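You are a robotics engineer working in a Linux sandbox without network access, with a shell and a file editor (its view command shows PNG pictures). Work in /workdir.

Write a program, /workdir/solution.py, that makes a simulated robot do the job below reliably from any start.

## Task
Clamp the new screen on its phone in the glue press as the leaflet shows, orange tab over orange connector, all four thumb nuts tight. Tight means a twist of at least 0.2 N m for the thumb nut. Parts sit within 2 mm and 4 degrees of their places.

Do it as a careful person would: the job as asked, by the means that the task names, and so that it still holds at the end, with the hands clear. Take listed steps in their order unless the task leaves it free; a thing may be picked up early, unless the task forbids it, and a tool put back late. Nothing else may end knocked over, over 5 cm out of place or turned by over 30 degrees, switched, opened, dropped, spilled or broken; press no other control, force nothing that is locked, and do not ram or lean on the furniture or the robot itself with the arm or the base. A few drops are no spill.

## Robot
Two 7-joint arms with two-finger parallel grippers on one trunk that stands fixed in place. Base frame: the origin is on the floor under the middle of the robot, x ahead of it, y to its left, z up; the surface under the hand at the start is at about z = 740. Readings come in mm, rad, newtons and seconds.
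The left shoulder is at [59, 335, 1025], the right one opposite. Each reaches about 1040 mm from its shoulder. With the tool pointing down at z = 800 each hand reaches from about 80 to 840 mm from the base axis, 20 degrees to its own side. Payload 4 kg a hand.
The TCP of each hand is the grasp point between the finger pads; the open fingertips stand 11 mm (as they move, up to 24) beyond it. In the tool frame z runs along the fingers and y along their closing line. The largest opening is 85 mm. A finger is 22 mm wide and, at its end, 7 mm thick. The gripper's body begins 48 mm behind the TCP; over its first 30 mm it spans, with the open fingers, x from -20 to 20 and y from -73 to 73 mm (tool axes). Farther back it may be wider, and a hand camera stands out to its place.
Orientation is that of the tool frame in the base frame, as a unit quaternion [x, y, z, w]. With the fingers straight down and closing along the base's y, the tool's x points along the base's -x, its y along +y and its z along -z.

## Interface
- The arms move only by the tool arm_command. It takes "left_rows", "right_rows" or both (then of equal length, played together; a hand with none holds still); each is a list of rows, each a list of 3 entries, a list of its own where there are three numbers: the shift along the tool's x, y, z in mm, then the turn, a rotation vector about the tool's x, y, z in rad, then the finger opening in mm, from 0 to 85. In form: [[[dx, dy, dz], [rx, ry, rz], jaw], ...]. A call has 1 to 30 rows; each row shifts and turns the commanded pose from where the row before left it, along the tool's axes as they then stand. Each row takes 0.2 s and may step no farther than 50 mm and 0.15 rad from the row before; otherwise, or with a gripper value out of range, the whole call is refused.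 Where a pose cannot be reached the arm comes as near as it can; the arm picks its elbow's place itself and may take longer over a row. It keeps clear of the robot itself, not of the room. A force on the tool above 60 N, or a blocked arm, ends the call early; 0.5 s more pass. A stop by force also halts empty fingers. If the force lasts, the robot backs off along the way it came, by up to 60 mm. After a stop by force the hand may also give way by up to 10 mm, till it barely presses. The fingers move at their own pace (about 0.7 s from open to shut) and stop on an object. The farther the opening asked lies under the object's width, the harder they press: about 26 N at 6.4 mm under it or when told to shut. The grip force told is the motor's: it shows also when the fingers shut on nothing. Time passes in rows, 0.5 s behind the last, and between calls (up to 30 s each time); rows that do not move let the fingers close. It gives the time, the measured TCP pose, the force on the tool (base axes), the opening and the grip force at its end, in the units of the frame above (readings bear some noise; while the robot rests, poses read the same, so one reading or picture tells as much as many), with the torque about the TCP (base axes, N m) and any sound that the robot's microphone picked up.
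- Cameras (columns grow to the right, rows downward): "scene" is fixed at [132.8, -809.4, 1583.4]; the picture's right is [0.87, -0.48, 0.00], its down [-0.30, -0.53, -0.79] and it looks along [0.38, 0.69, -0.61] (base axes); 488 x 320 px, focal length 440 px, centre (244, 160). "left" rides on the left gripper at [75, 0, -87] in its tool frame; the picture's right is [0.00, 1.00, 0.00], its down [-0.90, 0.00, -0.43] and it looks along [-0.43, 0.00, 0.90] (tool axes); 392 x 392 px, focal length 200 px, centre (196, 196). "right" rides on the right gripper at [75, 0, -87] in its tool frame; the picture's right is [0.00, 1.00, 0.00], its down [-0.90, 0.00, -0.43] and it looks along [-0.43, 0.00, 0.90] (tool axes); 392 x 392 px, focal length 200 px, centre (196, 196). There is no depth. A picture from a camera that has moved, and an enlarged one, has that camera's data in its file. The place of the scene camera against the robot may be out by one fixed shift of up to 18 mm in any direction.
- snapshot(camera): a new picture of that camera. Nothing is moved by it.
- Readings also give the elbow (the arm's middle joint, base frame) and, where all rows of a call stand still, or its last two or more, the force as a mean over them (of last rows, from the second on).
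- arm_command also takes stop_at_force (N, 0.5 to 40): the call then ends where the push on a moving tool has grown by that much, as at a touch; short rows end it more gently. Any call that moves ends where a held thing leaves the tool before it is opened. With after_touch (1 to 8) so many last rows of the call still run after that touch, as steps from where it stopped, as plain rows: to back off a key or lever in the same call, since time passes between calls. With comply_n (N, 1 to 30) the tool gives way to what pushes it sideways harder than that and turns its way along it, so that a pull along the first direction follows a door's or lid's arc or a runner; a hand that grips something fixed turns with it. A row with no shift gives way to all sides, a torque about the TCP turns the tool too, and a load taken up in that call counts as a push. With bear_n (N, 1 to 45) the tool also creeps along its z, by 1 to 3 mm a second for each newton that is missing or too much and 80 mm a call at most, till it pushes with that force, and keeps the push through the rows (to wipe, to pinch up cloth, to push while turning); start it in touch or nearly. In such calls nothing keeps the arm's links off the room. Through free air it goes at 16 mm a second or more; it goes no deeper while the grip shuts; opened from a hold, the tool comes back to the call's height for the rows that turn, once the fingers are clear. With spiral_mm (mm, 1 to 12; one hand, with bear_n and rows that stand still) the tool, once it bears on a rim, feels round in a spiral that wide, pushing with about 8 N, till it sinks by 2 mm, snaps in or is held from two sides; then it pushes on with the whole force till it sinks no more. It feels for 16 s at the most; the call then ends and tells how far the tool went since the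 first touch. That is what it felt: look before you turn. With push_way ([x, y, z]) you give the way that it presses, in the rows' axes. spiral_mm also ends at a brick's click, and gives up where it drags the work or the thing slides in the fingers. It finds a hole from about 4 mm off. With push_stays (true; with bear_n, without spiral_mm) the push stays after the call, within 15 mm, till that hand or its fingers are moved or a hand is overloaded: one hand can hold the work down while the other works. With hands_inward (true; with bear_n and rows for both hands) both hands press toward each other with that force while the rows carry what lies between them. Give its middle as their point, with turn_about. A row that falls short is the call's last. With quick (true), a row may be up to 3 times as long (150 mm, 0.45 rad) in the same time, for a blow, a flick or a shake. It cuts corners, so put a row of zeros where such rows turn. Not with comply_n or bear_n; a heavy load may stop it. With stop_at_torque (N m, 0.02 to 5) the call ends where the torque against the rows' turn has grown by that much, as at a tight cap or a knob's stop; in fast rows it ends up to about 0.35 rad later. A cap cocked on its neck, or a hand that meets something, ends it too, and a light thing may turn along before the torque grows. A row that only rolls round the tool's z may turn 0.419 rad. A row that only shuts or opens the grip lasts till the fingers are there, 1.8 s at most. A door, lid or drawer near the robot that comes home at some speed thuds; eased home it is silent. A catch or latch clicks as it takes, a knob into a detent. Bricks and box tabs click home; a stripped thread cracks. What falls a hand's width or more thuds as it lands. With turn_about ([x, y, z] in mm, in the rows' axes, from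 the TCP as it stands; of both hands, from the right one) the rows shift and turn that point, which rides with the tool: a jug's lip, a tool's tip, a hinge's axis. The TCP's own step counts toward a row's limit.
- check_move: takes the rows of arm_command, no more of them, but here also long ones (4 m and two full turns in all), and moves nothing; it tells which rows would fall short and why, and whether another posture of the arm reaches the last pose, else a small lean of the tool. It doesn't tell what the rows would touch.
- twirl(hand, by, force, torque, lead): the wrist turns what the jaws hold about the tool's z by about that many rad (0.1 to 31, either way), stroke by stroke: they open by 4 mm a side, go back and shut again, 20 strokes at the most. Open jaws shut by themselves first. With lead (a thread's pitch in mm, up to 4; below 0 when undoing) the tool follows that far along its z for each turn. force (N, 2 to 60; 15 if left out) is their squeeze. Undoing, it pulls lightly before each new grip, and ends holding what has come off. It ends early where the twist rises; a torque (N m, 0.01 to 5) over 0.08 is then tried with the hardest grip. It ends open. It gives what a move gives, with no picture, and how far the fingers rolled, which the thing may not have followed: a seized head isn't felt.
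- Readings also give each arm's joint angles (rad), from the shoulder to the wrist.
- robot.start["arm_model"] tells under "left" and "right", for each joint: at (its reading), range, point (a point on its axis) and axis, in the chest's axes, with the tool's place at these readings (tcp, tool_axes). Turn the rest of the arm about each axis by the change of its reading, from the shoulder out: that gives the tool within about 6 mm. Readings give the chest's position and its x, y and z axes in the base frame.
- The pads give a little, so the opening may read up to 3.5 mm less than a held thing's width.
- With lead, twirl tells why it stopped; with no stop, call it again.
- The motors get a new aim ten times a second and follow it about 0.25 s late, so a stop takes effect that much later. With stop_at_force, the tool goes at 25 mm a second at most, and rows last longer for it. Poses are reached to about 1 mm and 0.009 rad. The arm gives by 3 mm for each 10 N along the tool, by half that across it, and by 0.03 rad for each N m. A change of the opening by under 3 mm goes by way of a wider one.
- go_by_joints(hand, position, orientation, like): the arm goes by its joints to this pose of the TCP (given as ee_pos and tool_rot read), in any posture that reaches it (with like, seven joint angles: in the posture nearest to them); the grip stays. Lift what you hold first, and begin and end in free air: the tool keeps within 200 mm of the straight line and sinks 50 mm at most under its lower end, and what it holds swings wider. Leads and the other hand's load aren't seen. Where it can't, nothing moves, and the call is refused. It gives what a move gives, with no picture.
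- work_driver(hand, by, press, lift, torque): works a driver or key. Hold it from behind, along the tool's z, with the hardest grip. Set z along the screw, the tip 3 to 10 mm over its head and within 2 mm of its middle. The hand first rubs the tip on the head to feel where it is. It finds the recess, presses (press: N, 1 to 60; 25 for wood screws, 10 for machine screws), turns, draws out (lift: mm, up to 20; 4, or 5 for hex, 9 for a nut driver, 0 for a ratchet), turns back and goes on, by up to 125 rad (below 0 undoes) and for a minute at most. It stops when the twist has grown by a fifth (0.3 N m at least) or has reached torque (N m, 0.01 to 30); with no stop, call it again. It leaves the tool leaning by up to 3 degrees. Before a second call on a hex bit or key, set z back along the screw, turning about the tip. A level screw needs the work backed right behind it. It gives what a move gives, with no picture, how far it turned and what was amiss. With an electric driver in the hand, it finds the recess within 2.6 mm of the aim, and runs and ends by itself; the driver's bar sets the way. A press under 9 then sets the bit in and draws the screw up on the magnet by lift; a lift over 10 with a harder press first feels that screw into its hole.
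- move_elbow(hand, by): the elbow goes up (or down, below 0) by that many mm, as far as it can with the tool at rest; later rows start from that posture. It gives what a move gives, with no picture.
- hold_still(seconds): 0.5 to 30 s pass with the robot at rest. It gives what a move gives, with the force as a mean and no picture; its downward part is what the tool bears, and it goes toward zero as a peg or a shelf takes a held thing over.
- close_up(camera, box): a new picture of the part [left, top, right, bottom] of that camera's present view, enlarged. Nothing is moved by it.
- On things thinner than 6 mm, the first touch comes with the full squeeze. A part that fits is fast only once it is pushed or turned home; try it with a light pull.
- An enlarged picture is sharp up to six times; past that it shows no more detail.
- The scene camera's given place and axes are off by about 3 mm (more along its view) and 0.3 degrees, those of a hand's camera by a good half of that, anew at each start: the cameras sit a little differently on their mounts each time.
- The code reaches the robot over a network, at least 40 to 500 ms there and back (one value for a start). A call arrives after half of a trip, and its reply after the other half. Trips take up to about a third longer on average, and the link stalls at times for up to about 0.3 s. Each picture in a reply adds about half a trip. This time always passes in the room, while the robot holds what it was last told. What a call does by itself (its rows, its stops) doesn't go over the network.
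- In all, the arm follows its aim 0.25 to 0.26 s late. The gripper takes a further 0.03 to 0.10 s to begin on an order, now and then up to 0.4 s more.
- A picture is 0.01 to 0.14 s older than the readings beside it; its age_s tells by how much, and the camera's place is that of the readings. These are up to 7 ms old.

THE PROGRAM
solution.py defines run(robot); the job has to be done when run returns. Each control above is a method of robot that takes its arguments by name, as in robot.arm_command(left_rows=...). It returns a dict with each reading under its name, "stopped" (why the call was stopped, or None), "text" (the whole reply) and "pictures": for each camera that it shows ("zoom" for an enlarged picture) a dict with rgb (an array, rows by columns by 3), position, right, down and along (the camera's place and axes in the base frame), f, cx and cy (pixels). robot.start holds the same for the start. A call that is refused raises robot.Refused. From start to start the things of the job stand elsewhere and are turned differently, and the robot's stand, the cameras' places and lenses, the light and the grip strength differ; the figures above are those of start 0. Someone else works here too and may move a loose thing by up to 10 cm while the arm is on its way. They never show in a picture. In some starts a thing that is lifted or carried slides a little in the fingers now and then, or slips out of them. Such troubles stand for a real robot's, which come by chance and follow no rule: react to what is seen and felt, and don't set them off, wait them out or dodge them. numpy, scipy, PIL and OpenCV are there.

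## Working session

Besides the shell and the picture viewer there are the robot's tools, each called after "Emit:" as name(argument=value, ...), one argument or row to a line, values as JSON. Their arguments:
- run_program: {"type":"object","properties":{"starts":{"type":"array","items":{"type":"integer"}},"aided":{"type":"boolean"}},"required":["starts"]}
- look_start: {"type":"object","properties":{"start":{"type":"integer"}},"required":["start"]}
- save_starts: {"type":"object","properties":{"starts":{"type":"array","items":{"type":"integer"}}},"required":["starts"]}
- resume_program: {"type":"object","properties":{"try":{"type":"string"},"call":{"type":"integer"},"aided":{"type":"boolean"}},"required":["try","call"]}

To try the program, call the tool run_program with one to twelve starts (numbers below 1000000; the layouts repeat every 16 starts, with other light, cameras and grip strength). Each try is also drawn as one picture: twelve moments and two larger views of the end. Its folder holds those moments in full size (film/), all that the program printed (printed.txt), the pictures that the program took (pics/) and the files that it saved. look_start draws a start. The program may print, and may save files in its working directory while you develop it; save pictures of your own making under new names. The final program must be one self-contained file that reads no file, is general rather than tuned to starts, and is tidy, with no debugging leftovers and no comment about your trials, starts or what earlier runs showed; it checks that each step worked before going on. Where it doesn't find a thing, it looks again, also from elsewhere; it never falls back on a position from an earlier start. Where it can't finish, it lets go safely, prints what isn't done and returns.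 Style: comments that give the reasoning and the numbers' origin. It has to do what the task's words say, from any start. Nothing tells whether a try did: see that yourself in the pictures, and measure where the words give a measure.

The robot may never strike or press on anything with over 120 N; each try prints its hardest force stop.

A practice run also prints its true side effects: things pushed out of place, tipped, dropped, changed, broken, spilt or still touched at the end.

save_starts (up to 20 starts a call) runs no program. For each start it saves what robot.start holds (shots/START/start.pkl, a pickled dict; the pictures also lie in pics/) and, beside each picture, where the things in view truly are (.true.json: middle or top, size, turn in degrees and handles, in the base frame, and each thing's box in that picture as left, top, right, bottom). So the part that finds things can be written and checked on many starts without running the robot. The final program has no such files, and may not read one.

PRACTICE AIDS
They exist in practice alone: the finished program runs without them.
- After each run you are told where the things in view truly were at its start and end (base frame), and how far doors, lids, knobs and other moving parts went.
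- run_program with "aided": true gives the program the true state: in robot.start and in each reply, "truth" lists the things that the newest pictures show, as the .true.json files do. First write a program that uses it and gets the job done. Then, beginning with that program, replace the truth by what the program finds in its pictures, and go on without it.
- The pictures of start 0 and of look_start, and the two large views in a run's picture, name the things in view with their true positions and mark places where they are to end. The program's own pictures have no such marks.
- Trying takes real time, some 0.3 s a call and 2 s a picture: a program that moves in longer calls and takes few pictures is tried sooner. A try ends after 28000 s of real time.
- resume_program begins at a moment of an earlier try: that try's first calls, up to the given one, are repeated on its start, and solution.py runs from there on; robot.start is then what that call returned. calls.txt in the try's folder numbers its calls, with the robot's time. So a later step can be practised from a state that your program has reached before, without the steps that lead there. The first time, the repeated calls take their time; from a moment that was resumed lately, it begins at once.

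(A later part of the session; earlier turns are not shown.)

View /workdir/pics/m1.png

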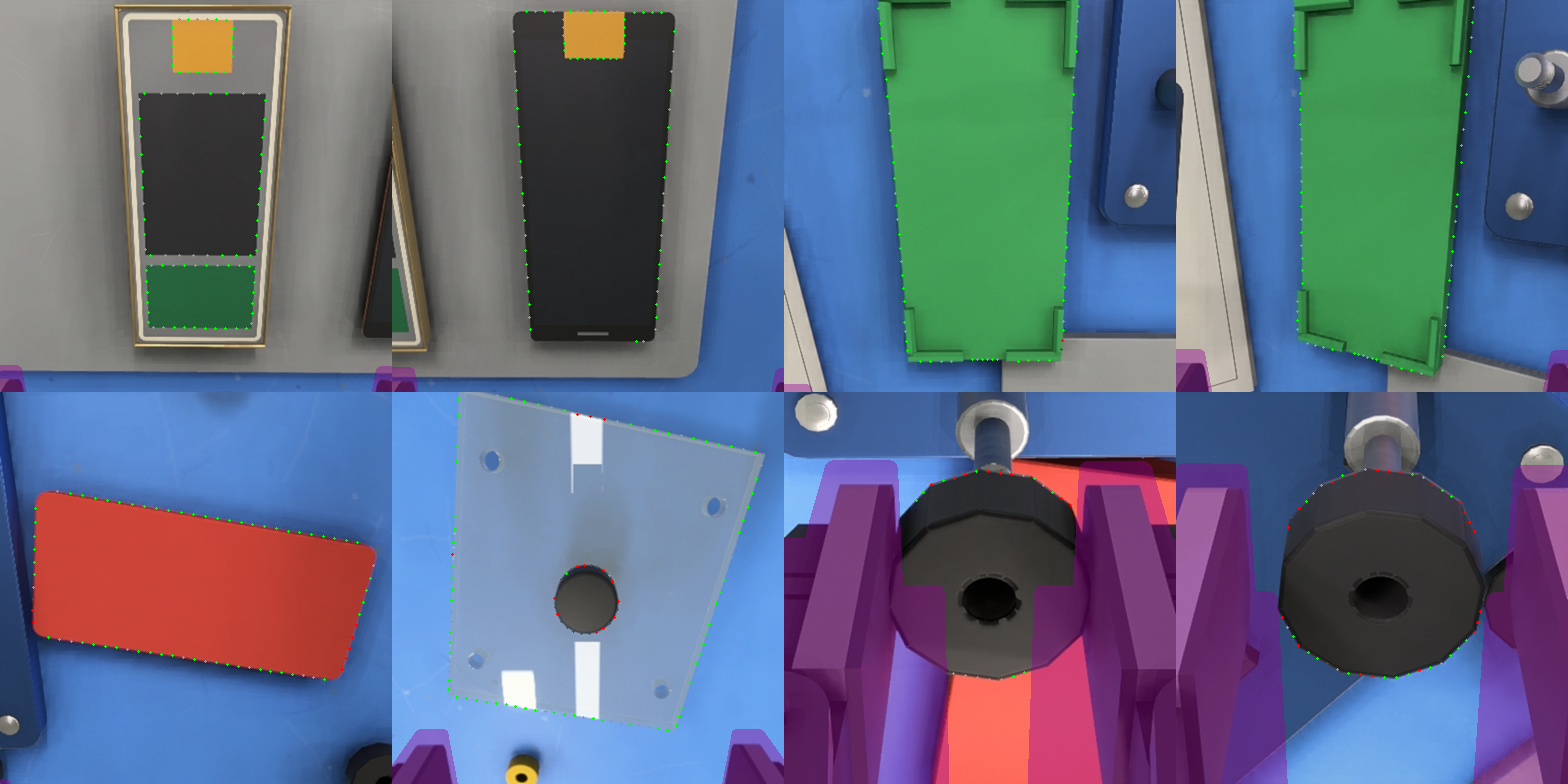

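```bash
cd /workdir; ls -la . dev runs; cat dev/p1_model.py
```

```text
.:
total 40
drwxr-xr-x  7 agent agent 4096 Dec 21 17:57 .
drwxr-xr-x 22 root  root  4096 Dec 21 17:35 ..
drwxr-xr-x  2 agent agent 4096 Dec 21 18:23 dev
-rw-r--r--  1 agent agent  553 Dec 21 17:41 mont.py
drwxr-xr-x  2 agent agent 4096 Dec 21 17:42 pics
drwxr-xr-x  8 agent agent 4096 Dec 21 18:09 runs
drwxr-xr-x 18 agent agent 4096 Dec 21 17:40 shots
-rw-r--r--  1 agent agent 4199 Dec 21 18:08 solution.py
drwxr-xr-x  3 agent agent 4096 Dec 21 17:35 start0

dev:
total 68
drwxr-xr-x 2 agent agent  4096 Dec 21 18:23 .
drwxr-xr-x 7 agent agent  4096 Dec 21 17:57 ..
-rw-r--r-- 1 agent agent  3098 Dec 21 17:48 an1.py
-rw-r--r-- 1 agent agent  1467 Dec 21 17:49 an2.py
-rw-r--r-- 1 agent agent  2439 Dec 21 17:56 an3.py
-rw-r--r-- 1 agent agent  2145 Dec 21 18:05 an4.py
-rw-r--r-- 1 agent agent  1209 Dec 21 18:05 an5.py
-rw-r--r-- 1 agent agent  2756 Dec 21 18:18 an6.py
-rw-r--r-- 1 agent agent  2685 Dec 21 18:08 base0.py
-rw-r--r-- 1 agent agent  9635 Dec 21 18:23 p1_model.py
-rw-r--r-- 1 agent agent 13014 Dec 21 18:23 p2_vision.py
-rw-r--r-- 1 agent agent  2446 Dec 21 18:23 t1.py

runs:
total 32
drwxr-xr-x 8 agent agent 4096 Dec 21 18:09 .
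drwxr-xr-x 7 agent agent 4096 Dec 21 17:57 ..
drwxr-xr-x 4 agent agent 4096 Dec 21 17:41 002_start0
drwxr-xr-x 3 agent agent 4096 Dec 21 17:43 003_start5
drwxr-xr-x 4 agent agent 4096 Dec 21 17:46 004_start0
drwxr-xr-x 4 agent agent 4096 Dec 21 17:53 005_start0
drwxr-xr-x 4 agent agent 4096 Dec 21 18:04 006_start0
drwxr-xr-x 4 agent agent 4096 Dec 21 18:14 007_start0
"""Clamp a new screen on its phone in the glue press.

The leaflet's order is: mould, phone, screen, pressure pad, press plate, four rubber buffers,
four thumb nuts. The hand cameras first survey the bench and are calibrated on the press. Each
part is then looked at closely, gripped, measured in the fingers, lowered by feel and looked at
again in its place. Last, the nuts are tightened crosswise against the wrist's torque reading.

Lengths are in mm, angles in rad, forces in N. A pose is a 4 x 4 matrix in the base frame.
"""
from dataclasses import dataclass

import cv2
import numpy as np
from scipy.ndimage import gaussian_filter1d, map_coordinates
from scipy.optimize import least_squares
from scipy.spatial.transform import Rotation

# ------------------------------------------------------------------------------------------------
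# Poses
# ------------------------------------------------------------------------------------------------

UP = np.array([0.0, 0.0, 1.0])


def rotation(vector):
    return Rotation.from_rotvec(vector).as_matrix()


def pose_of(position=(0, 0, 0), axes=np.eye(3)):
    pose = np.eye(4)
    pose[:3, :3], pose[:3, 3] = axes, position
    return pose


def level_pose(x=0.0, y=0.0, z=0.0, yaw=0.0):
    return pose_of((x, y, z), rotation(yaw * UP))


def shifted(pose, shift):
    """The pose moved along the base axes."""
    return pose_of(pose[:3, 3] + shift, pose[:3, :3])


def nudged(pose, change):
    """The pose after a shift and a turn (six numbers) along its own axes."""
    return pose @ pose_of(change[:3], rotation(change[3:]))


def inverse(pose):
    return np.linalg.inv(pose)


def carry(pose, points):
    """Points given in the pose's own frame, in the frame that the pose is given in."""
    return np.asarray(points, float) @ pose[:3, :3].T + pose[:3, 3]


def yaw_of(pose):
    return np.arctan2(pose[1, 0], pose[0, 0])


def tilt_of(pose):
    return np.arccos(np.clip(pose[2, 2], -1, 1))


def wrapped(angle, period=2 * np.pi):
    return (angle + period / 2) % period - period / 2


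def apart(pose, other):
    """Distance as seen from above."""
    return np.linalg.norm(pose[:2, 3] - other[:2, 3])


def ramp(value, low, high):
    return np.clip((value - low) / (high - low), 0, 1)


# ------------------------------------------------------------------------------------------------
# The parts. Outlines were measured in calibrated close-ups, heights by touch. A part's frame has
# its origin in the middle of its underside, x along its length (towards the orange end) and z up.
# ------------------------------------------------------------------------------------------------

@dataclass
class Edges:
    """Points on edges that have one colour on their inner side."""
    colour: str
    points: np.ndarray   # x, y
    normals: np.ndarray  # pointing outward
    section: list        # corners of the wall under these points: (mm outward, z)


def side(colour, start, end, section, pitch=5.0):
    """A straight edge; the inside lies to the left on the way from start to end."""
    start, end = np.array(start, float), np.array(end, float)
    length = np.linalg.norm(end - start)
    points = np.linspace(start, end, max(3, int(length / pitch) + 1))
    dx, dy = (end - start) / length
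    return Edges(colour, points, np.tile([dy, -dx], (len(points), 1)), section)


def joined(pieces):
    return Edges(pieces[0].colour, np.vstack([p.points for p in pieces]),
                 np.vstack([p.normals for p in pieces]), pieces[0].section)


def rectangle(colour, x0, x1, y, section, corner=2.0, pitch=5.0):
    return joined([side(colour, (x0 + corner, -y), (x1 - corner, -y), section, pitch),
                   side(colour, (x1, corner - y), (x1, y - corner), section, pitch),
                   side(colour, (x1 - corner, y), (x0 + corner, y), section, pitch),
                   side(colour, (x0, y - corner), (x0, corner - y), section, pitch)])


def circle(colour, radius, section, count=48, middle=(0, 0)):
    angles = np.arange(count) * 2 * np.pi / count
    normals = np.stack([np.cos(angles), np.sin(angles)], 1)
    return Edges(colour, np.add(middle, radius * normals), normals, section)


def mirrored(edges):
    """The edges and their mirror images in the other three quadrants."""
    return joined([Edges(edges.colour, edges.points * sign, edges.normals * sign, edges.section)
                   for sign in ((1, 1), (-1, 1), (1, -1), (-1, -1))])


def wall(height):
    return [(0, 0), (0, height)]


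def printed(z):
    return [(0, z)]


@dataclass(eq=False)
class Kind:
    """What is known beforehand about one sort of part."""
    name: str
    size: tuple            # length, width, height
    edges: list
    spot: tuple            # colour and x, y of a patch from which the search for it starts
    period: float = np.pi  # it is the same after this turn; 0 for a round part
    grip: float = 0.0      # width between the fingers
    tips: float = 0.0      # height of the fingertips over its underside when it is gripped
    any_way: bool = False  # it may be gripped from any side


QUADRANTS = [(1, 1), (-1, -1), (1, -1), (-1, 1)]  # crosswise, the order for tightening

# The press's frame lies in the top of its base, with x along the phone.
BASE_HEIGHT = 12.0
STUDS = [(44.0 * a, 46.5 * b) for a, b in QUADRANTS]
RIVETS = [(77.0 * a, 55.0 * b) for a, b in QUADRANTS]
STUD_HEIGHT, SHOULDER_HEIGHT, GUIDE_HEIGHT = 49.1, 22.0, 4.0
BOARD_HEIGHT, PEDESTAL_HEIGHT = 5.7, 12.7  # the parts board, and its rests for phone and screen
MOULD_FLOOR, PHONE_FLOOR = 5.0, 7.3
KNOB_RADIUS, KNOB_TOP = 12.0, 32.0
PITCH = 1.0  # M6 thread

RIVET_EDGES = joined([circle('metal', 3.9, printed(0.4), 16, rivet) for rivet in RIVETS])
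PRESS = Kind('press', (174, 130, 0), spot=('metal', RIVETS[0]),
             edges=[RIVET_EDGES, rectangle('shaded', -87, 87, 65, printed(0), 8, 12)])
BOARD = Kind('parts board', (160, 270, BOARD_HEIGHT), spot=('metal', (65, 120)),
             edges=[rectangle('metal', -80, 80, 135, wall(BOARD_HEIGHT), 8, 12)])
MOULD = Kind('mould', (126, 60, 9.5), spot=('green', (0, 0)), grip=60, tips=1.2, edges=[
    mirrored(side('green', (38, 29.9), (2, 29.9), wall(MOULD_FLOOR))),
    mirrored(side('green', (57, 29.9), (45, 29.9), wall(8.5), 4)),
    mirrored(side('green', (62.9, 1), (62.9, 5), wall(MOULD_FLOOR))),
    mirrored(side('green', (62.9, 13), (62.9, 25), wall(MOULD_FLOOR) + [(-1.2, 8.5)], 4))])
PHONE = Kind('phone', (116, 52, 8.4), spot=('yellow', (47, 0)), period=2 * np.pi, grip=52, tips=1.8,
             edges=[rectangle('yellow', 39.65, 53.8, 9.0, printed(PHONE_FLOOR), pitch=2.5),
                    rectangle('dark', -19.85, 33.9, 20.0, printed(PHONE_FLOOR)),
                    rectangle('green', -49.75, -24.0, 20.0, printed(PHONE_FLOOR), pitch=4)])
SCREEN = Kind('screen', (112.3, 48.6, 2.7), spot=('yellow', (50, 0)), period=2 * np.pi, grip=48.6,
              tips=0.5, edges=[
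                  rectangle('yellow', 43.7, 56.1, 9.05, printed(2.7), pitch=2),
                  mirrored(side('dark', (51, 24.3), (2, 24.3), printed(2.6))),
                  mirrored(side('dark', (56.1, 12), (56.1, 20), printed(2.6), 2.5)),
                  side('dark', (-56.1, 9), (-56.1, -9), printed(2.6), 3)])
PAD = Kind('pressure pad', (112, 48, 8.6), spot=('red', (0, 0)), grip=48, tips=2.0,
           edges=[rectangle('red', -55.8, 55.8, 24, wall(8.4), 5, 4)])
PLATE = Kind('press plate', (132, 120, 8), spot=('dark', (0, 0)), grip=2 * KNOB_RADIUS, tips=12.0,
             any_way=True, edges=[rectangle('pale', -66, 66, 60, wall(8), 4),
                                  circle('dark', KNOB_RADIUS, [(0, 8), (0, KNOB_TOP - 0.5)], 24)])
BUFFER = Kind('rubber buffer', (18, 18, 10), spot=('yellow', (0, 0)), period=0, grip=18, tips=1.8,
              any_way=True, edges=[circle('yellow', 8.95, wall(9.8))])
# The nut has twelve sides, 26 mm across the corners; 12.75 is its mean radius.
NUT = Kind('thumb nut', (26, 26, 14), spot=('dark', (0, 0)), period=0, grip=26, tips=2.0,
           any_way=True, edges=[circle('dark', 12.75, [(0, 0.3), (0, 13.6)])])

# ------------------------------------------------------------------------------------------------
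# The hand, in the tool's frame
# ------------------------------------------------------------------------------------------------

TOOL_DOWN = np.diag([-1.0, 1.0, -1.0])
CAMERA_PITCH = np.arctan2(0.43, 0.9028)
NOMINAL_MOUNT = pose_of((75, 0, -87.5), np.array([
    [0, 1, 0], [-np.cos(CAMERA_PITCH), 0, -np.sin(CAMERA_PITCH)],
    [-np.sin(CAMERA_PITCH), 0, np.cos(CAMERA_PITCH)]]).T)
FINGER_HALF_WIDTH = 11.0


def tip_reach(opening):
    """How far the fingertips stand beyond the TCP. They swing on a link 57.5 mm long, whose end
    stands 37 mm out when they are open: 10.8 mm then, 23.9 mm when they are shut."""
    return 10.8 + np.sqrt(57.5 ** 2 - (37 - (85 - opening) / 2) ** 2) - 44.0


def finger_boxes(opening):
    """Boxes (x, y and z ranges) round both fingers: the pad, its carrier, and the links."""
    tip, face = tip_reach(opening), opening / 2
    one = [((-FINGER_HALF_WIDTH, FINGER_HALF_WIDTH), (face, face + 7.5), (tip - 38, tip)),
           ((-14, 14), (face + 1, face + 15), (tip - 45, tip - 22)),
           ((-20, 20), (max(face - 8, 0), face + 32), (-78, tip - 38))]
    return one + [(x, (-y[1], -y[0]), z) for x, y, z in one]


def box_points(box, pitch=np.inf):
    """The box's corners, with a grid of that pitch on its two faces across z."""
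    x, y = [np.linspace(a, b, max(2, int(np.ceil((b - a) / pitch)) + 1)) for a, b in box[:2]]
    return np.stack(np.meshgrid(x, y, box[2]), -1).reshape(-1, 3)
```

```bash
cd /workdir; cat dev/p2_vision.py; cat dev/t1.py; cat dev/base0.py; cat mont.py
```

```text
# ------------------------------------------------------------------------------------------------
# Pictures
# ------------------------------------------------------------------------------------------------

def likeness(colour, rgb):
    """How much pixels look like a colour, about 0 to 1. The pixels are scaled so that the bench's
    blue channel is 1. Shares of the channel sum are used, as they hardly depend on the light:
    blue less red is about 0.33 on the bench and the press, 0.2 on the clear plate and 0 on grey."""
    red, green, blue = np.moveaxis(rgb / (rgb.sum(-1, keepdims=True) + 0.05), -1, 0)
    if colour == 'green':
        return ramp(green - np.maximum(red, blue), 0.04, 0.14)
    if colour == 'red':
        return ramp(red - np.maximum(green, blue), 0.18, 0.30)
    if colour == 'yellow':
        return ramp(np.minimum(red, green) - blue, 0.08, 0.20)
    if colour == 'pale':  # only the step from one side of an edge to the other has a meaning
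        return (0.4 - (blue - red)) / 0.08
    if colour == 'shaded':  # likewise
        return -np.log(rgb.max(-1) + 0.02) / 0.3
    bluish = ramp(blue - red, 0.10, 0.24)
    if colour == 'blue':
        return bluish
    if colour == 'metal':
        return (1 - bluish) * ramp(rgb.min(-1), 0.15, 0.3)
    return ramp(rgb.max(-1), 0.7, 0.35) * (1 - 0.9 * bluish) * ramp(np.ptp(rgb, axis=-1), 0.3, 0.15)


class Camera:
    """A hand camera's calibration."""

    def __init__(self, picture, tool):
        self.mount = NOMINAL_MOUNT
        # The place that a picture states and the TCP reading differ by a fixed shift of about 1 mm.
        self.bias = picture['position'] - carry(tool, NOMINAL_MOUNT[:3, 3])
        rgb = picture['rgb'].astype(float)
        bench = rgb[(rgb[..., 2] > 1.6 * rgb[..., 0]) & (rgb[..., 2] > 60)]
        self.level = np.median(bench[:, 2]) if len(bench) else 200.0


class View:
    """A picture of a hand camera, with what is needed to measure in it."""

    def __init__(self, picture, camera, opening):
        self.camera, self.opening = camera, opening
        self.rgb = picture['rgb'].astype(np.float32) / np.float32(camera.level)
        self.focus = picture['f']
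        self.centre = np.array([picture['cx'], picture['cy']]) - 0.5  # pixel middles are at +0.5
        axes = np.stack([picture['right'], picture['down'], picture['along']], 1)
        stated = pose_of(picture['position'], Rotation.from_matrix(axes).as_matrix())
        self.stated_tool = stated @ inverse(NOMINAL_MOUNT)
        self.hidden = np.zeros(self.rgb.shape[:2], np.uint8)
        for box in finger_boxes(opening) + [((-20, 20), (-45, 45), (-78, -46))]:
            self.hide(carry(self.tool, box_points(box)))

    @property
    def tool(self):
        return shifted(self.stated_tool, -self.camera.bias)

    @property
    def pose(self):
        return self.tool @ self.camera.mount

    def project(self, points):
        local = carry(inverse(self.pose), points)
        return local[..., :2] / np.maximum(local[..., 2:], 1) * self.focus + self.centre

    def hide(self, points):
        """Leaves out what lies behind the convex body with these corners."""
        hull = cv2.convexHull(np.clip(self.project(points), -2e4, 2e4).round().astype(np.int32))
        cv2.fillConvexPoly(self.hidden, hull, 1)
        cv2.polylines(self.hidden, [hull], True, 1, 1 + 2 * int(self.focus / 150))

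    def shows(self, pixels):
        at = [pixels[..., 1], pixels[..., 0]]
        return map_coordinates(self.hidden, at, order=0, mode='constant', cval=1) == 0

    def colours(self, pixels):
        at = [pixels[..., 1], pixels[..., 0]]
        return np.stack([map_coordinates(self.rgb[..., c], at, order=1, mode='nearest')
                         for c in range(3)], -1)


# ------------------------------------------------------------------------------------------------
# Coarse search: the bench as seen from straight above
# ------------------------------------------------------------------------------------------------

MAP_CORNER = np.array([230.0, -480.0])  # with MAP_SIZE: all that the hands reach on the bench
MAP_SIZE = (760, 1120)                  # one cell a millimetre


def look_up(grid, points):
    """The values of a map at base-frame points."""
    rows = np.clip(points[..., 0] - MAP_CORNER[0] + 0.5, 0, MAP_SIZE[0] - 1).astype(np.int32)
    columns = np.clip(points[..., 1] - MAP_CORNER[1] + 0.5, 0, MAP_SIZE[1] - 1).astype(np.int32)
    return grid[rows, columns]


def top_view(views, z):
    """The views laid on the plane at height z; each cell comes from the view most straight over
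    it. Cells that no view shows get the bench's colour."""
    cells = np.moveaxis(np.indices(MAP_SIZE), 0, -1) + MAP_CORNER
    points = np.dstack([cells, np.full(MAP_SIZE, z)])
    rgb = np.tile(np.float32([0.36, 0.6, 1.0]), MAP_SIZE + (1,))
    best = np.full(MAP_SIZE, np.inf)
    for view in views:
        pixels = view.project(points).astype(np.float32)
        hidden = cv2.remap(view.hidden, pixels, None, cv2.INTER_NEAREST, borderValue=1)
        offset = np.linalg.norm(cells - view.pose[:2, 3], axis=-1)
        better = (hidden == 0) & (offset < best)
        colours = cv2.remap(view.rgb, pixels, None, cv2.INTER_LINEAR,
                            borderMode=cv2.BORDER_REPLICATE)
        rgb[better], best[better] = colours[better], offset[better]
    return cv2.GaussianBlur(rgb, (0, 0), 0.8)


def without_floor(dark):
    """Drops dark areas much larger than the screen, which is the largest dark part."""
    _, labels, stats, _ = cv2.connectedComponentsWithStats((dark > 0.5).astype(np.uint8))
    return dark * (stats[labels, cv2.CC_STAT_AREA] < 9000)


def search(kind, views, z):
    """Places where a part of this kind may lie on a surface at height z, as (score, pose), the
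    best first. The score is the share of its edges that show the right change of colour."""
    rgb = top_view(views, z + kind.size[2] * 0.6)
    colour, spot = kind.spot
    maps = {c: likeness(c, rgb) for c in {colour} | {edges.colour for edges in kind.edges}}
    patches = without_floor(maps[colour]) if colour == 'dark' else maps[colour]
    step = 2 if kind.size[0] < 30 or kind is PRESS else 5 if kind is BOARD else 3
    if kind.period == 0:  # a ring's middle is its hole
        patches = cv2.blur(patches, (11, 11))
    elif kind is PRESS:  # its patch is a rivet, much smaller than the board or the leaflet
        patches = patches * (cv2.blur(patches, (21, 21)) < 0.5)
    starts = np.argwhere(patches[::step, ::step] > 0.4) * step + MAP_CORNER
    if len(starts) == 0:
        return []
    span = 3.0 if kind in (PRESS, PHONE, SCREEN) else 4.5  # from an edge to the pixels compared
    found = []
    for yaw in np.arange(0, kind.period or 1e-3, np.radians(2 if kind is PRESS else 3)):
        turn = rotation(yaw * UP)[:2, :2]
        middles = starts - turn @ spot
        steps = []
        for edges in kind.edges:
            thin = slice(None, None, 1 + len(edges.points) // 50)
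            points, normals = edges.points[thin] @ turn.T, edges.normals[thin] @ turn.T
            inner, outer = [look_up(maps[edges.colour], middles[:, None] + points + d * normals)
                            for d in (-span, span)]
            steps.append(np.clip(inner - outer, 0, 1))
        scores = np.hstack(steps).mean(1)
        found += [(scores[i], *middles[i], yaw) for i in np.flatnonzero(scores > 0.35)]
    found = np.array(sorted(found, reverse=True)).reshape(-1, 4)
    places = []
    while len(found) and len(places) < 12:
        score, x, y, yaw = found[0]
        near = np.linalg.norm(found[:, 1:3] - (x, y), axis=1) < 0.8 * kind.size[1]
        # The score has a flat top, so its middle is a better guess than its highest point.
        turns = wrapped(found[:, 3] - yaw, kind.period or 1)
        top = near & (found[:, 0] > score - 0.04) & (abs(turns) < 0.2)
        places.append((score, level_pose(*found[top, 1:3].mean(0), z, yaw + turns[top].mean())))
        found = found[~near]
    return places


# ------------------------------------------------------------------------------------------------
# Fine measurement: fitting a part's edges to close-ups
# ------------------------------------------------------------------------------------------------

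@dataclass
class Sighting:
    """Edge points of a part and the pixels at which one view shows them."""
    view: View
    points: np.ndarray   # in the part's frame
    pixels: np.ndarray
    normals: np.ndarray  # across the edge, in the picture
    scale: np.ndarray    # mm a pixel
    expected: int        # how many points ought to show

    def misses(self, pose):
        """How far, in mm, the edges of a part at this pose lie from those seen."""
        offsets = self.view.project(carry(pose, self.points)) - self.pixels
        return (offsets * self.normals).sum(1) * self.scale


def sight(edges, view, pose, reach):
    """Looks for the edges within reach (mm) of where a part at this pose would have them."""
    eye = carry(inverse(pose), view.pose[:3, 3])
    # Of a wall's corners, the one that the camera sees farthest out makes the outline.
    out, height = np.array(edges.section, float).T
    eye_out = ((eye[:2] - edges.points) * edges.normals).sum(1)
    corner = np.argmax((out - eye_out[:, None]) / (eye[2] - height), axis=1)
    points = np.c_[edges.points + out[corner, None] * edges.normals, height[corner]]
    outward = np.c_[edges.normals, np.zeros(len(points))]
    pixels = view.project(carry(pose, points))
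    along = view.project(carry(pose, points + 0.1 * np.cross(UP, outward))) - pixels
    along /= np.linalg.norm(along, axis=1, keepdims=True) + 1e-9
    across = np.stack([along[:, 1], -along[:, 0]], 1)
    away = view.project(carry(pose, points + 0.1 * outward)) - pixels
    across *= np.sign((away * across).sum(1))[:, None]
    scale = np.linalg.norm(points - eye, axis=1) / view.focus

    # Colour profiles across the edge in half pixels, each the mean of five lines.
    span = max(reach / np.median(scale), 2.0)
    steps = np.arange(-int(2 * span) - 6, int(2 * span) + 7) / 2
    lines = pixels[:, None] + steps[:, None] * across[:, None]
    profile = np.mean([view.colours(lines + d * along[:, None]) for d in (-2, -1, 0, 1, 2)], axis=0)
    clear = view.shows(lines)
    slope = np.linalg.norm(gaussian_filter1d(profile, 1.6, axis=1, order=1), axis=2)
    like = likeness(edges.colour, profile)
    drop = np.clip(np.roll(like, 5, 1) - np.roll(like, -5, 1), 0, 1)
    before, after = np.roll(slope, 1, 1), np.roll(slope, -1, 1)
    usable = ((slope >= before) & (slope > after) & (drop > 0.2) & (slope > 0.006)
              & (abs(steps) <= span) & np.roll(clear, 5, 1) & np.roll(clear, -5, 1))
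    merit = usable * np.sqrt(slope) * drop * np.exp(-0.5 * (steps / span) ** 2)
    best = (np.arange(len(points)), merit.argmax(1))
    seen = merit[best] > 0
    bend = np.maximum(2 * slope[best] - before[best] - after[best], 1e-9)
    peak = steps[best[1]] + 0.25 * (after[best] - before[best]) / bend  # top of the parabola
    due = clear[:, len(steps) // 2 - 5] & clear[:, len(steps) // 2 + 5]
    return Sighting(view, points[seen], (pixels + peak[:, None] * across)[seen], across[seen],
                    scale[seen], int((seen | due).sum()))


def robust_solve(misses, spread, tolerance, start):
    """The small changes that make misses(changes) least. spread is how large each is expected to
    be; misses well over the tolerance hardly count. Neighbouring edge points share their errors,
    so each counts as if it were good to twice the tolerance."""
    def residuals(x):
        return np.r_[misses(x * spread) * weights / (2 * tolerance), x]

    x = start / spread
    for widen in (4, 2, 1, 1):
        weights = 1 / np.sqrt(1 + (misses(x * spread) / (widen * tolerance)) ** 2)
        x = least_squares(residuals, x, method='lm', max_nfev=30).x
    return x * spread


def fit(kind, views, guess, spread, reach=7.0):
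    """Refines a part's pose; spread is the guess's doubt along and about the part's own axes.
    Returns the pose and the share of the visible edges that lie within 0.5 mm of it."""
    pose, share = guess, 0.0
    spread = np.array(spread, float)
    if kind.period == 0:
        spread[5] = 1e-6
    for reach in (reach, 0.6 * reach, min(reach, 2.5), 1.2, 0.9):
        sightings = [sight(edges, view, pose, reach) for view in views for edges in kind.edges]
        if sum(len(s.points) for s in sightings) < 12:
            return guess, 0.0
        so_far = inverse(guess) @ pose
        so_far = np.r_[so_far[:3, 3], Rotation.from_matrix(so_far[:3, :3]).as_rotvec()]

        def misses(change):
            return np.concatenate([s.misses(nudged(guess, change)) for s in sightings])

        change = robust_solve(misses, spread, max(0.12, reach / 8), so_far)
        pose = nudged(guess, change)
        share = (abs(misses(change)) < 0.5).sum() / sum(s.expected for s in sightings)
    return pose, share


import sys,pickle,time; sys.path.insert(0,'.')
exec(open('dev/p1_model.py').read()+open('dev/p2_vision.py').read())
from PIL import Image
from mont import mont
np.set_printoptions(precision=2,suppress=True,linewidth=170)
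def overlay(view,kind,pose,k=1):
    im=np.clip(view.rgb*view.camera.level,0,255).astype(np.uint8).copy()
    im[view.hidden>0]=(im[view.hidden>0]*.6+[60,0,60]).astype(np.uint8)
    im=cv2.resize(im,None,fx=k,fy=k,interpolation=cv2.INTER_CUBIC)
    for e in kind.edges:
        s=sight(e,view,pose,.9)
        for u,m in zip(s.pixels,s.misses(pose)): cv2.circle(im,tuple(int(x) for x in np.round((u+.5)*k-.5)),1,(0,255,0) if abs(m)<.25 else (255,0,0),-1)
    return Image.fromarray(im)
def show(p): return f'{p[:3,3]} yaw {np.degrees(yaw_of(p)):.2f} tilt {np.degrees(p[:2,2])}'
if __name__=='__main__':
    L=pickle.load(open('runs/004_start0/log.pkl','rb'));L3=pickle.load(open('runs/006_start0/log.pkl','rb'));L7=pickle.load(open('runs/007_start0/log.pkl','rb'))
    s0=pickle.load(open('shots/0/start.pkl','rb'))
    cams={h:Camera(s0['pictures'][h],pose_of(s0[h+'_ee_pos'],Rotation.from_quat(s0[h+'_tool_rot']).as_matrix())) for h in('left','right')}
    cams['left'].bias=np.array([.2,-1.28,.1]); cams['left'].mount=pose_of([-.2,-.39,1.58],rotation([1.4e-3,3.2e-3,-3e-3]))@NOMINAL_MOUNT
    print([c.level for c in cams.values()])
    V=lambda l:View(l['pic'],cams[l['hand']],l['width'])
    ims=[]
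    free=[5,5,4,.1,.1,.1]
    for kind,ls,g in [(PHONE,[L[17],L3[10]],(642,313,751,-1.53)),(SCREEN,[L[19],L3[11]],(552,313,754,-1.53)),(MOULD,[L[21],L3[9]],(780,177,740,-1.53)),(PAD,[L[23]],(547,131,741,3.0)),(PLATE,[L[25],L3[16],L3[18]],(681,-121,740,-1.72)),(NUT,[L[27]],(489,-243,740,0)),(BUFFER,[L[29]],(548,2,740,0)),(NUT,L7[1:4],(628,144,802,0))]:
        for l in ls:
            t=time.time(); v=V(l); p,sh=fit(kind,[v],level_pose(*g),free if kind.period else [5,5,4,.01,.01,.1]); print(kind.name,show(p),round(sh,2),round(time.time()-t,2),l['p'])
            ims.append(overlay(v,kind,p))
    mont([ims[i] for i in (0,2,4,5,6,7,12,14)],'pics/m1.png',4,1)
    v=[View(s0['pictures'][h],cams[h],85) for h in cams]
    for kind,z in [(PRESS,752),(BOARD,740),(MOULD,740),(PHONE,752.7),(SCREEN,752.7),(PAD,740),(PLATE,740),(BUFFER,740),(NUT,740)]:
        t=time.time(); r=search(kind,v,z); print(kind.name,[(round(s,2),p[:2,3].round().tolist(),round(np.degrees(yaw_of(p)))) for s,p in r[:7]],round(time.time()-t,1))
import numpy as np, pickle, time
from scipy.spatial.transform import Rotation as Rot
R0=np.diag([-1.,1.,-1.])
def Rz(a): return Rot.from_rotvec([0,0,a]).as_matrix()
def down(psi): return Rz(psi)@R0
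class Arm:
    def __init__(s,robot,name):
        s.r=robot; s.n=name; s.take(robot.start); s.jaw=min(85,s.width)
        s.psi=np.arctan2(-s.R[1,0],-s.R[0,0])
    def take(s,rep):
        s.rep=rep
        s.p=np.array(rep[s.n+'_ee_pos'],float); s.R=Rot.from_quat(rep[s.n+'_tool_rot']).as_matrix()
        s.width=rep[s.n+'_grip_width']; s.q=np.array(rep[s.n+'_joint angles']); s.F=np.array(rep[s.n+'_contact_force'])
        return rep
    def cmd(s,rows,**k):
        return s.take(s.r.arm_command(**{s.n+'_rows':rows},**k))
    def go(s,p,psi=None,jaw=None,step=40,R=None,**k):
        if jaw is not None: s.jaw=jaw
        if psi is None: psi=s.psi
        p=np.array(p,float)
        cur=np.arctan2(-s.R[1,0],-s.R[0,0]); cur+=2*np.pi*round((s.psi-cur)/2/np.pi)
        T0=down(cur).T@s.R
        T1=np.eye(3) if R is None else R
        n=int(max(1,np.ceil(np.linalg.norm(p-s.p)/step),np.ceil((abs(psi-cur)+np.linalg.norm(Rot.from_matrix(T0.T@T1).as_rotvec()))/0.14)))
        rows=[];P=s.p;Q=s.R
        dT=Rot.from_matrix(T0.T@T1).as_rotvec()
        for i in range(1,n+1):
            t=i/n
            P2=s.p+(p-s.p)*t; Q2=down(cur+(psi-cur)*t)@T0@Rot.from_rotvec(dT*t).as_matrix()
            rows.append([(Q.T@(P2-P)).tolist(),Rot.from_matrix(Q.T@Q2).as_rotvec().tolist(),float(s.jaw)])
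            P,Q=P2,Q2
        for i in range(0,n,30):
            rep=s.cmd(rows[i:i+30],**k)
        s.psi=psi
        e=Rot.from_matrix(s.R@(down(psi)@T1).T).as_rotvec()
        if rep["stopped"] or np.abs(s.p-p).max()>2.5: print(s.n,"go",np.round(p,1),round(psi,2),"err",np.round(s.p-p,2),s.q,rep["stopped"])
        return rep
def proj(pic,P):
    d=np.asarray(P,float)-pic['position']
    z=d@pic['along']
    return np.stack([pic['cx']+pic['f']*(d@pic['right'])/z,pic['cy']+pic['f']*(d@pic['down'])/z],-1)
LOG=[]
def zoom(arm,P,half,tag):
    pic=arm.r.snapshot(camera=arm.n)['pictures'][arm.n] if half is None else None
    if pic is None:
        c=arm.p+arm.R@[75,0,-87]
        cam=dict(position=c,right=arm.R@[0,1,0],down=arm.R@[-.903,0,-.43],along=arm.R@[-.43,0,.903],f=200,cx=196,cy=196)
        u=proj(cam,P); h=half*200/np.linalg.norm(np.array(P)-c)
        u=np.clip(u,h,392-h)
        pic=arm.r.close_up(camera=arm.n,box=[int(u[0]-h),int(u[1]-h),int(u[0]-h)+int(2*h),int(u[1]-h)+int(2*h)])['pictures']['zoom']
    LOG.append(dict(tag=tag,pic=pic,p=arm.p.copy(),R=arm.R.copy(),hand=arm.n,q=arm.q,width=arm.width))
    pickle.dump(LOG,open('log.pkl','wb'))
    return pic
import sys
from PIL import Image
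def mont(files,out,cols=3,scale=1.0):
    ims=[Image.open(f).convert('RGB') if isinstance(f,str) else f for f in files]
    ims=[i.resize((int(i.width*scale),int(i.height*scale)),Image.LANCZOS) for i in ims]
    w=max(i.width for i in ims);h=max(i.height for i in ims)
    rows=(len(ims)+cols-1)//cols
    M=Image.new('RGB',(w*cols,h*rows))
    for k,i in enumerate(ims): M.paste(i,((k%cols)*w,(k//cols)*h))
    M.save(out)
if __name__=='__main__':
    mont(sys.argv[4:],sys.argv[1],int(sys.argv[2]),float(sys.argv[3]))
```

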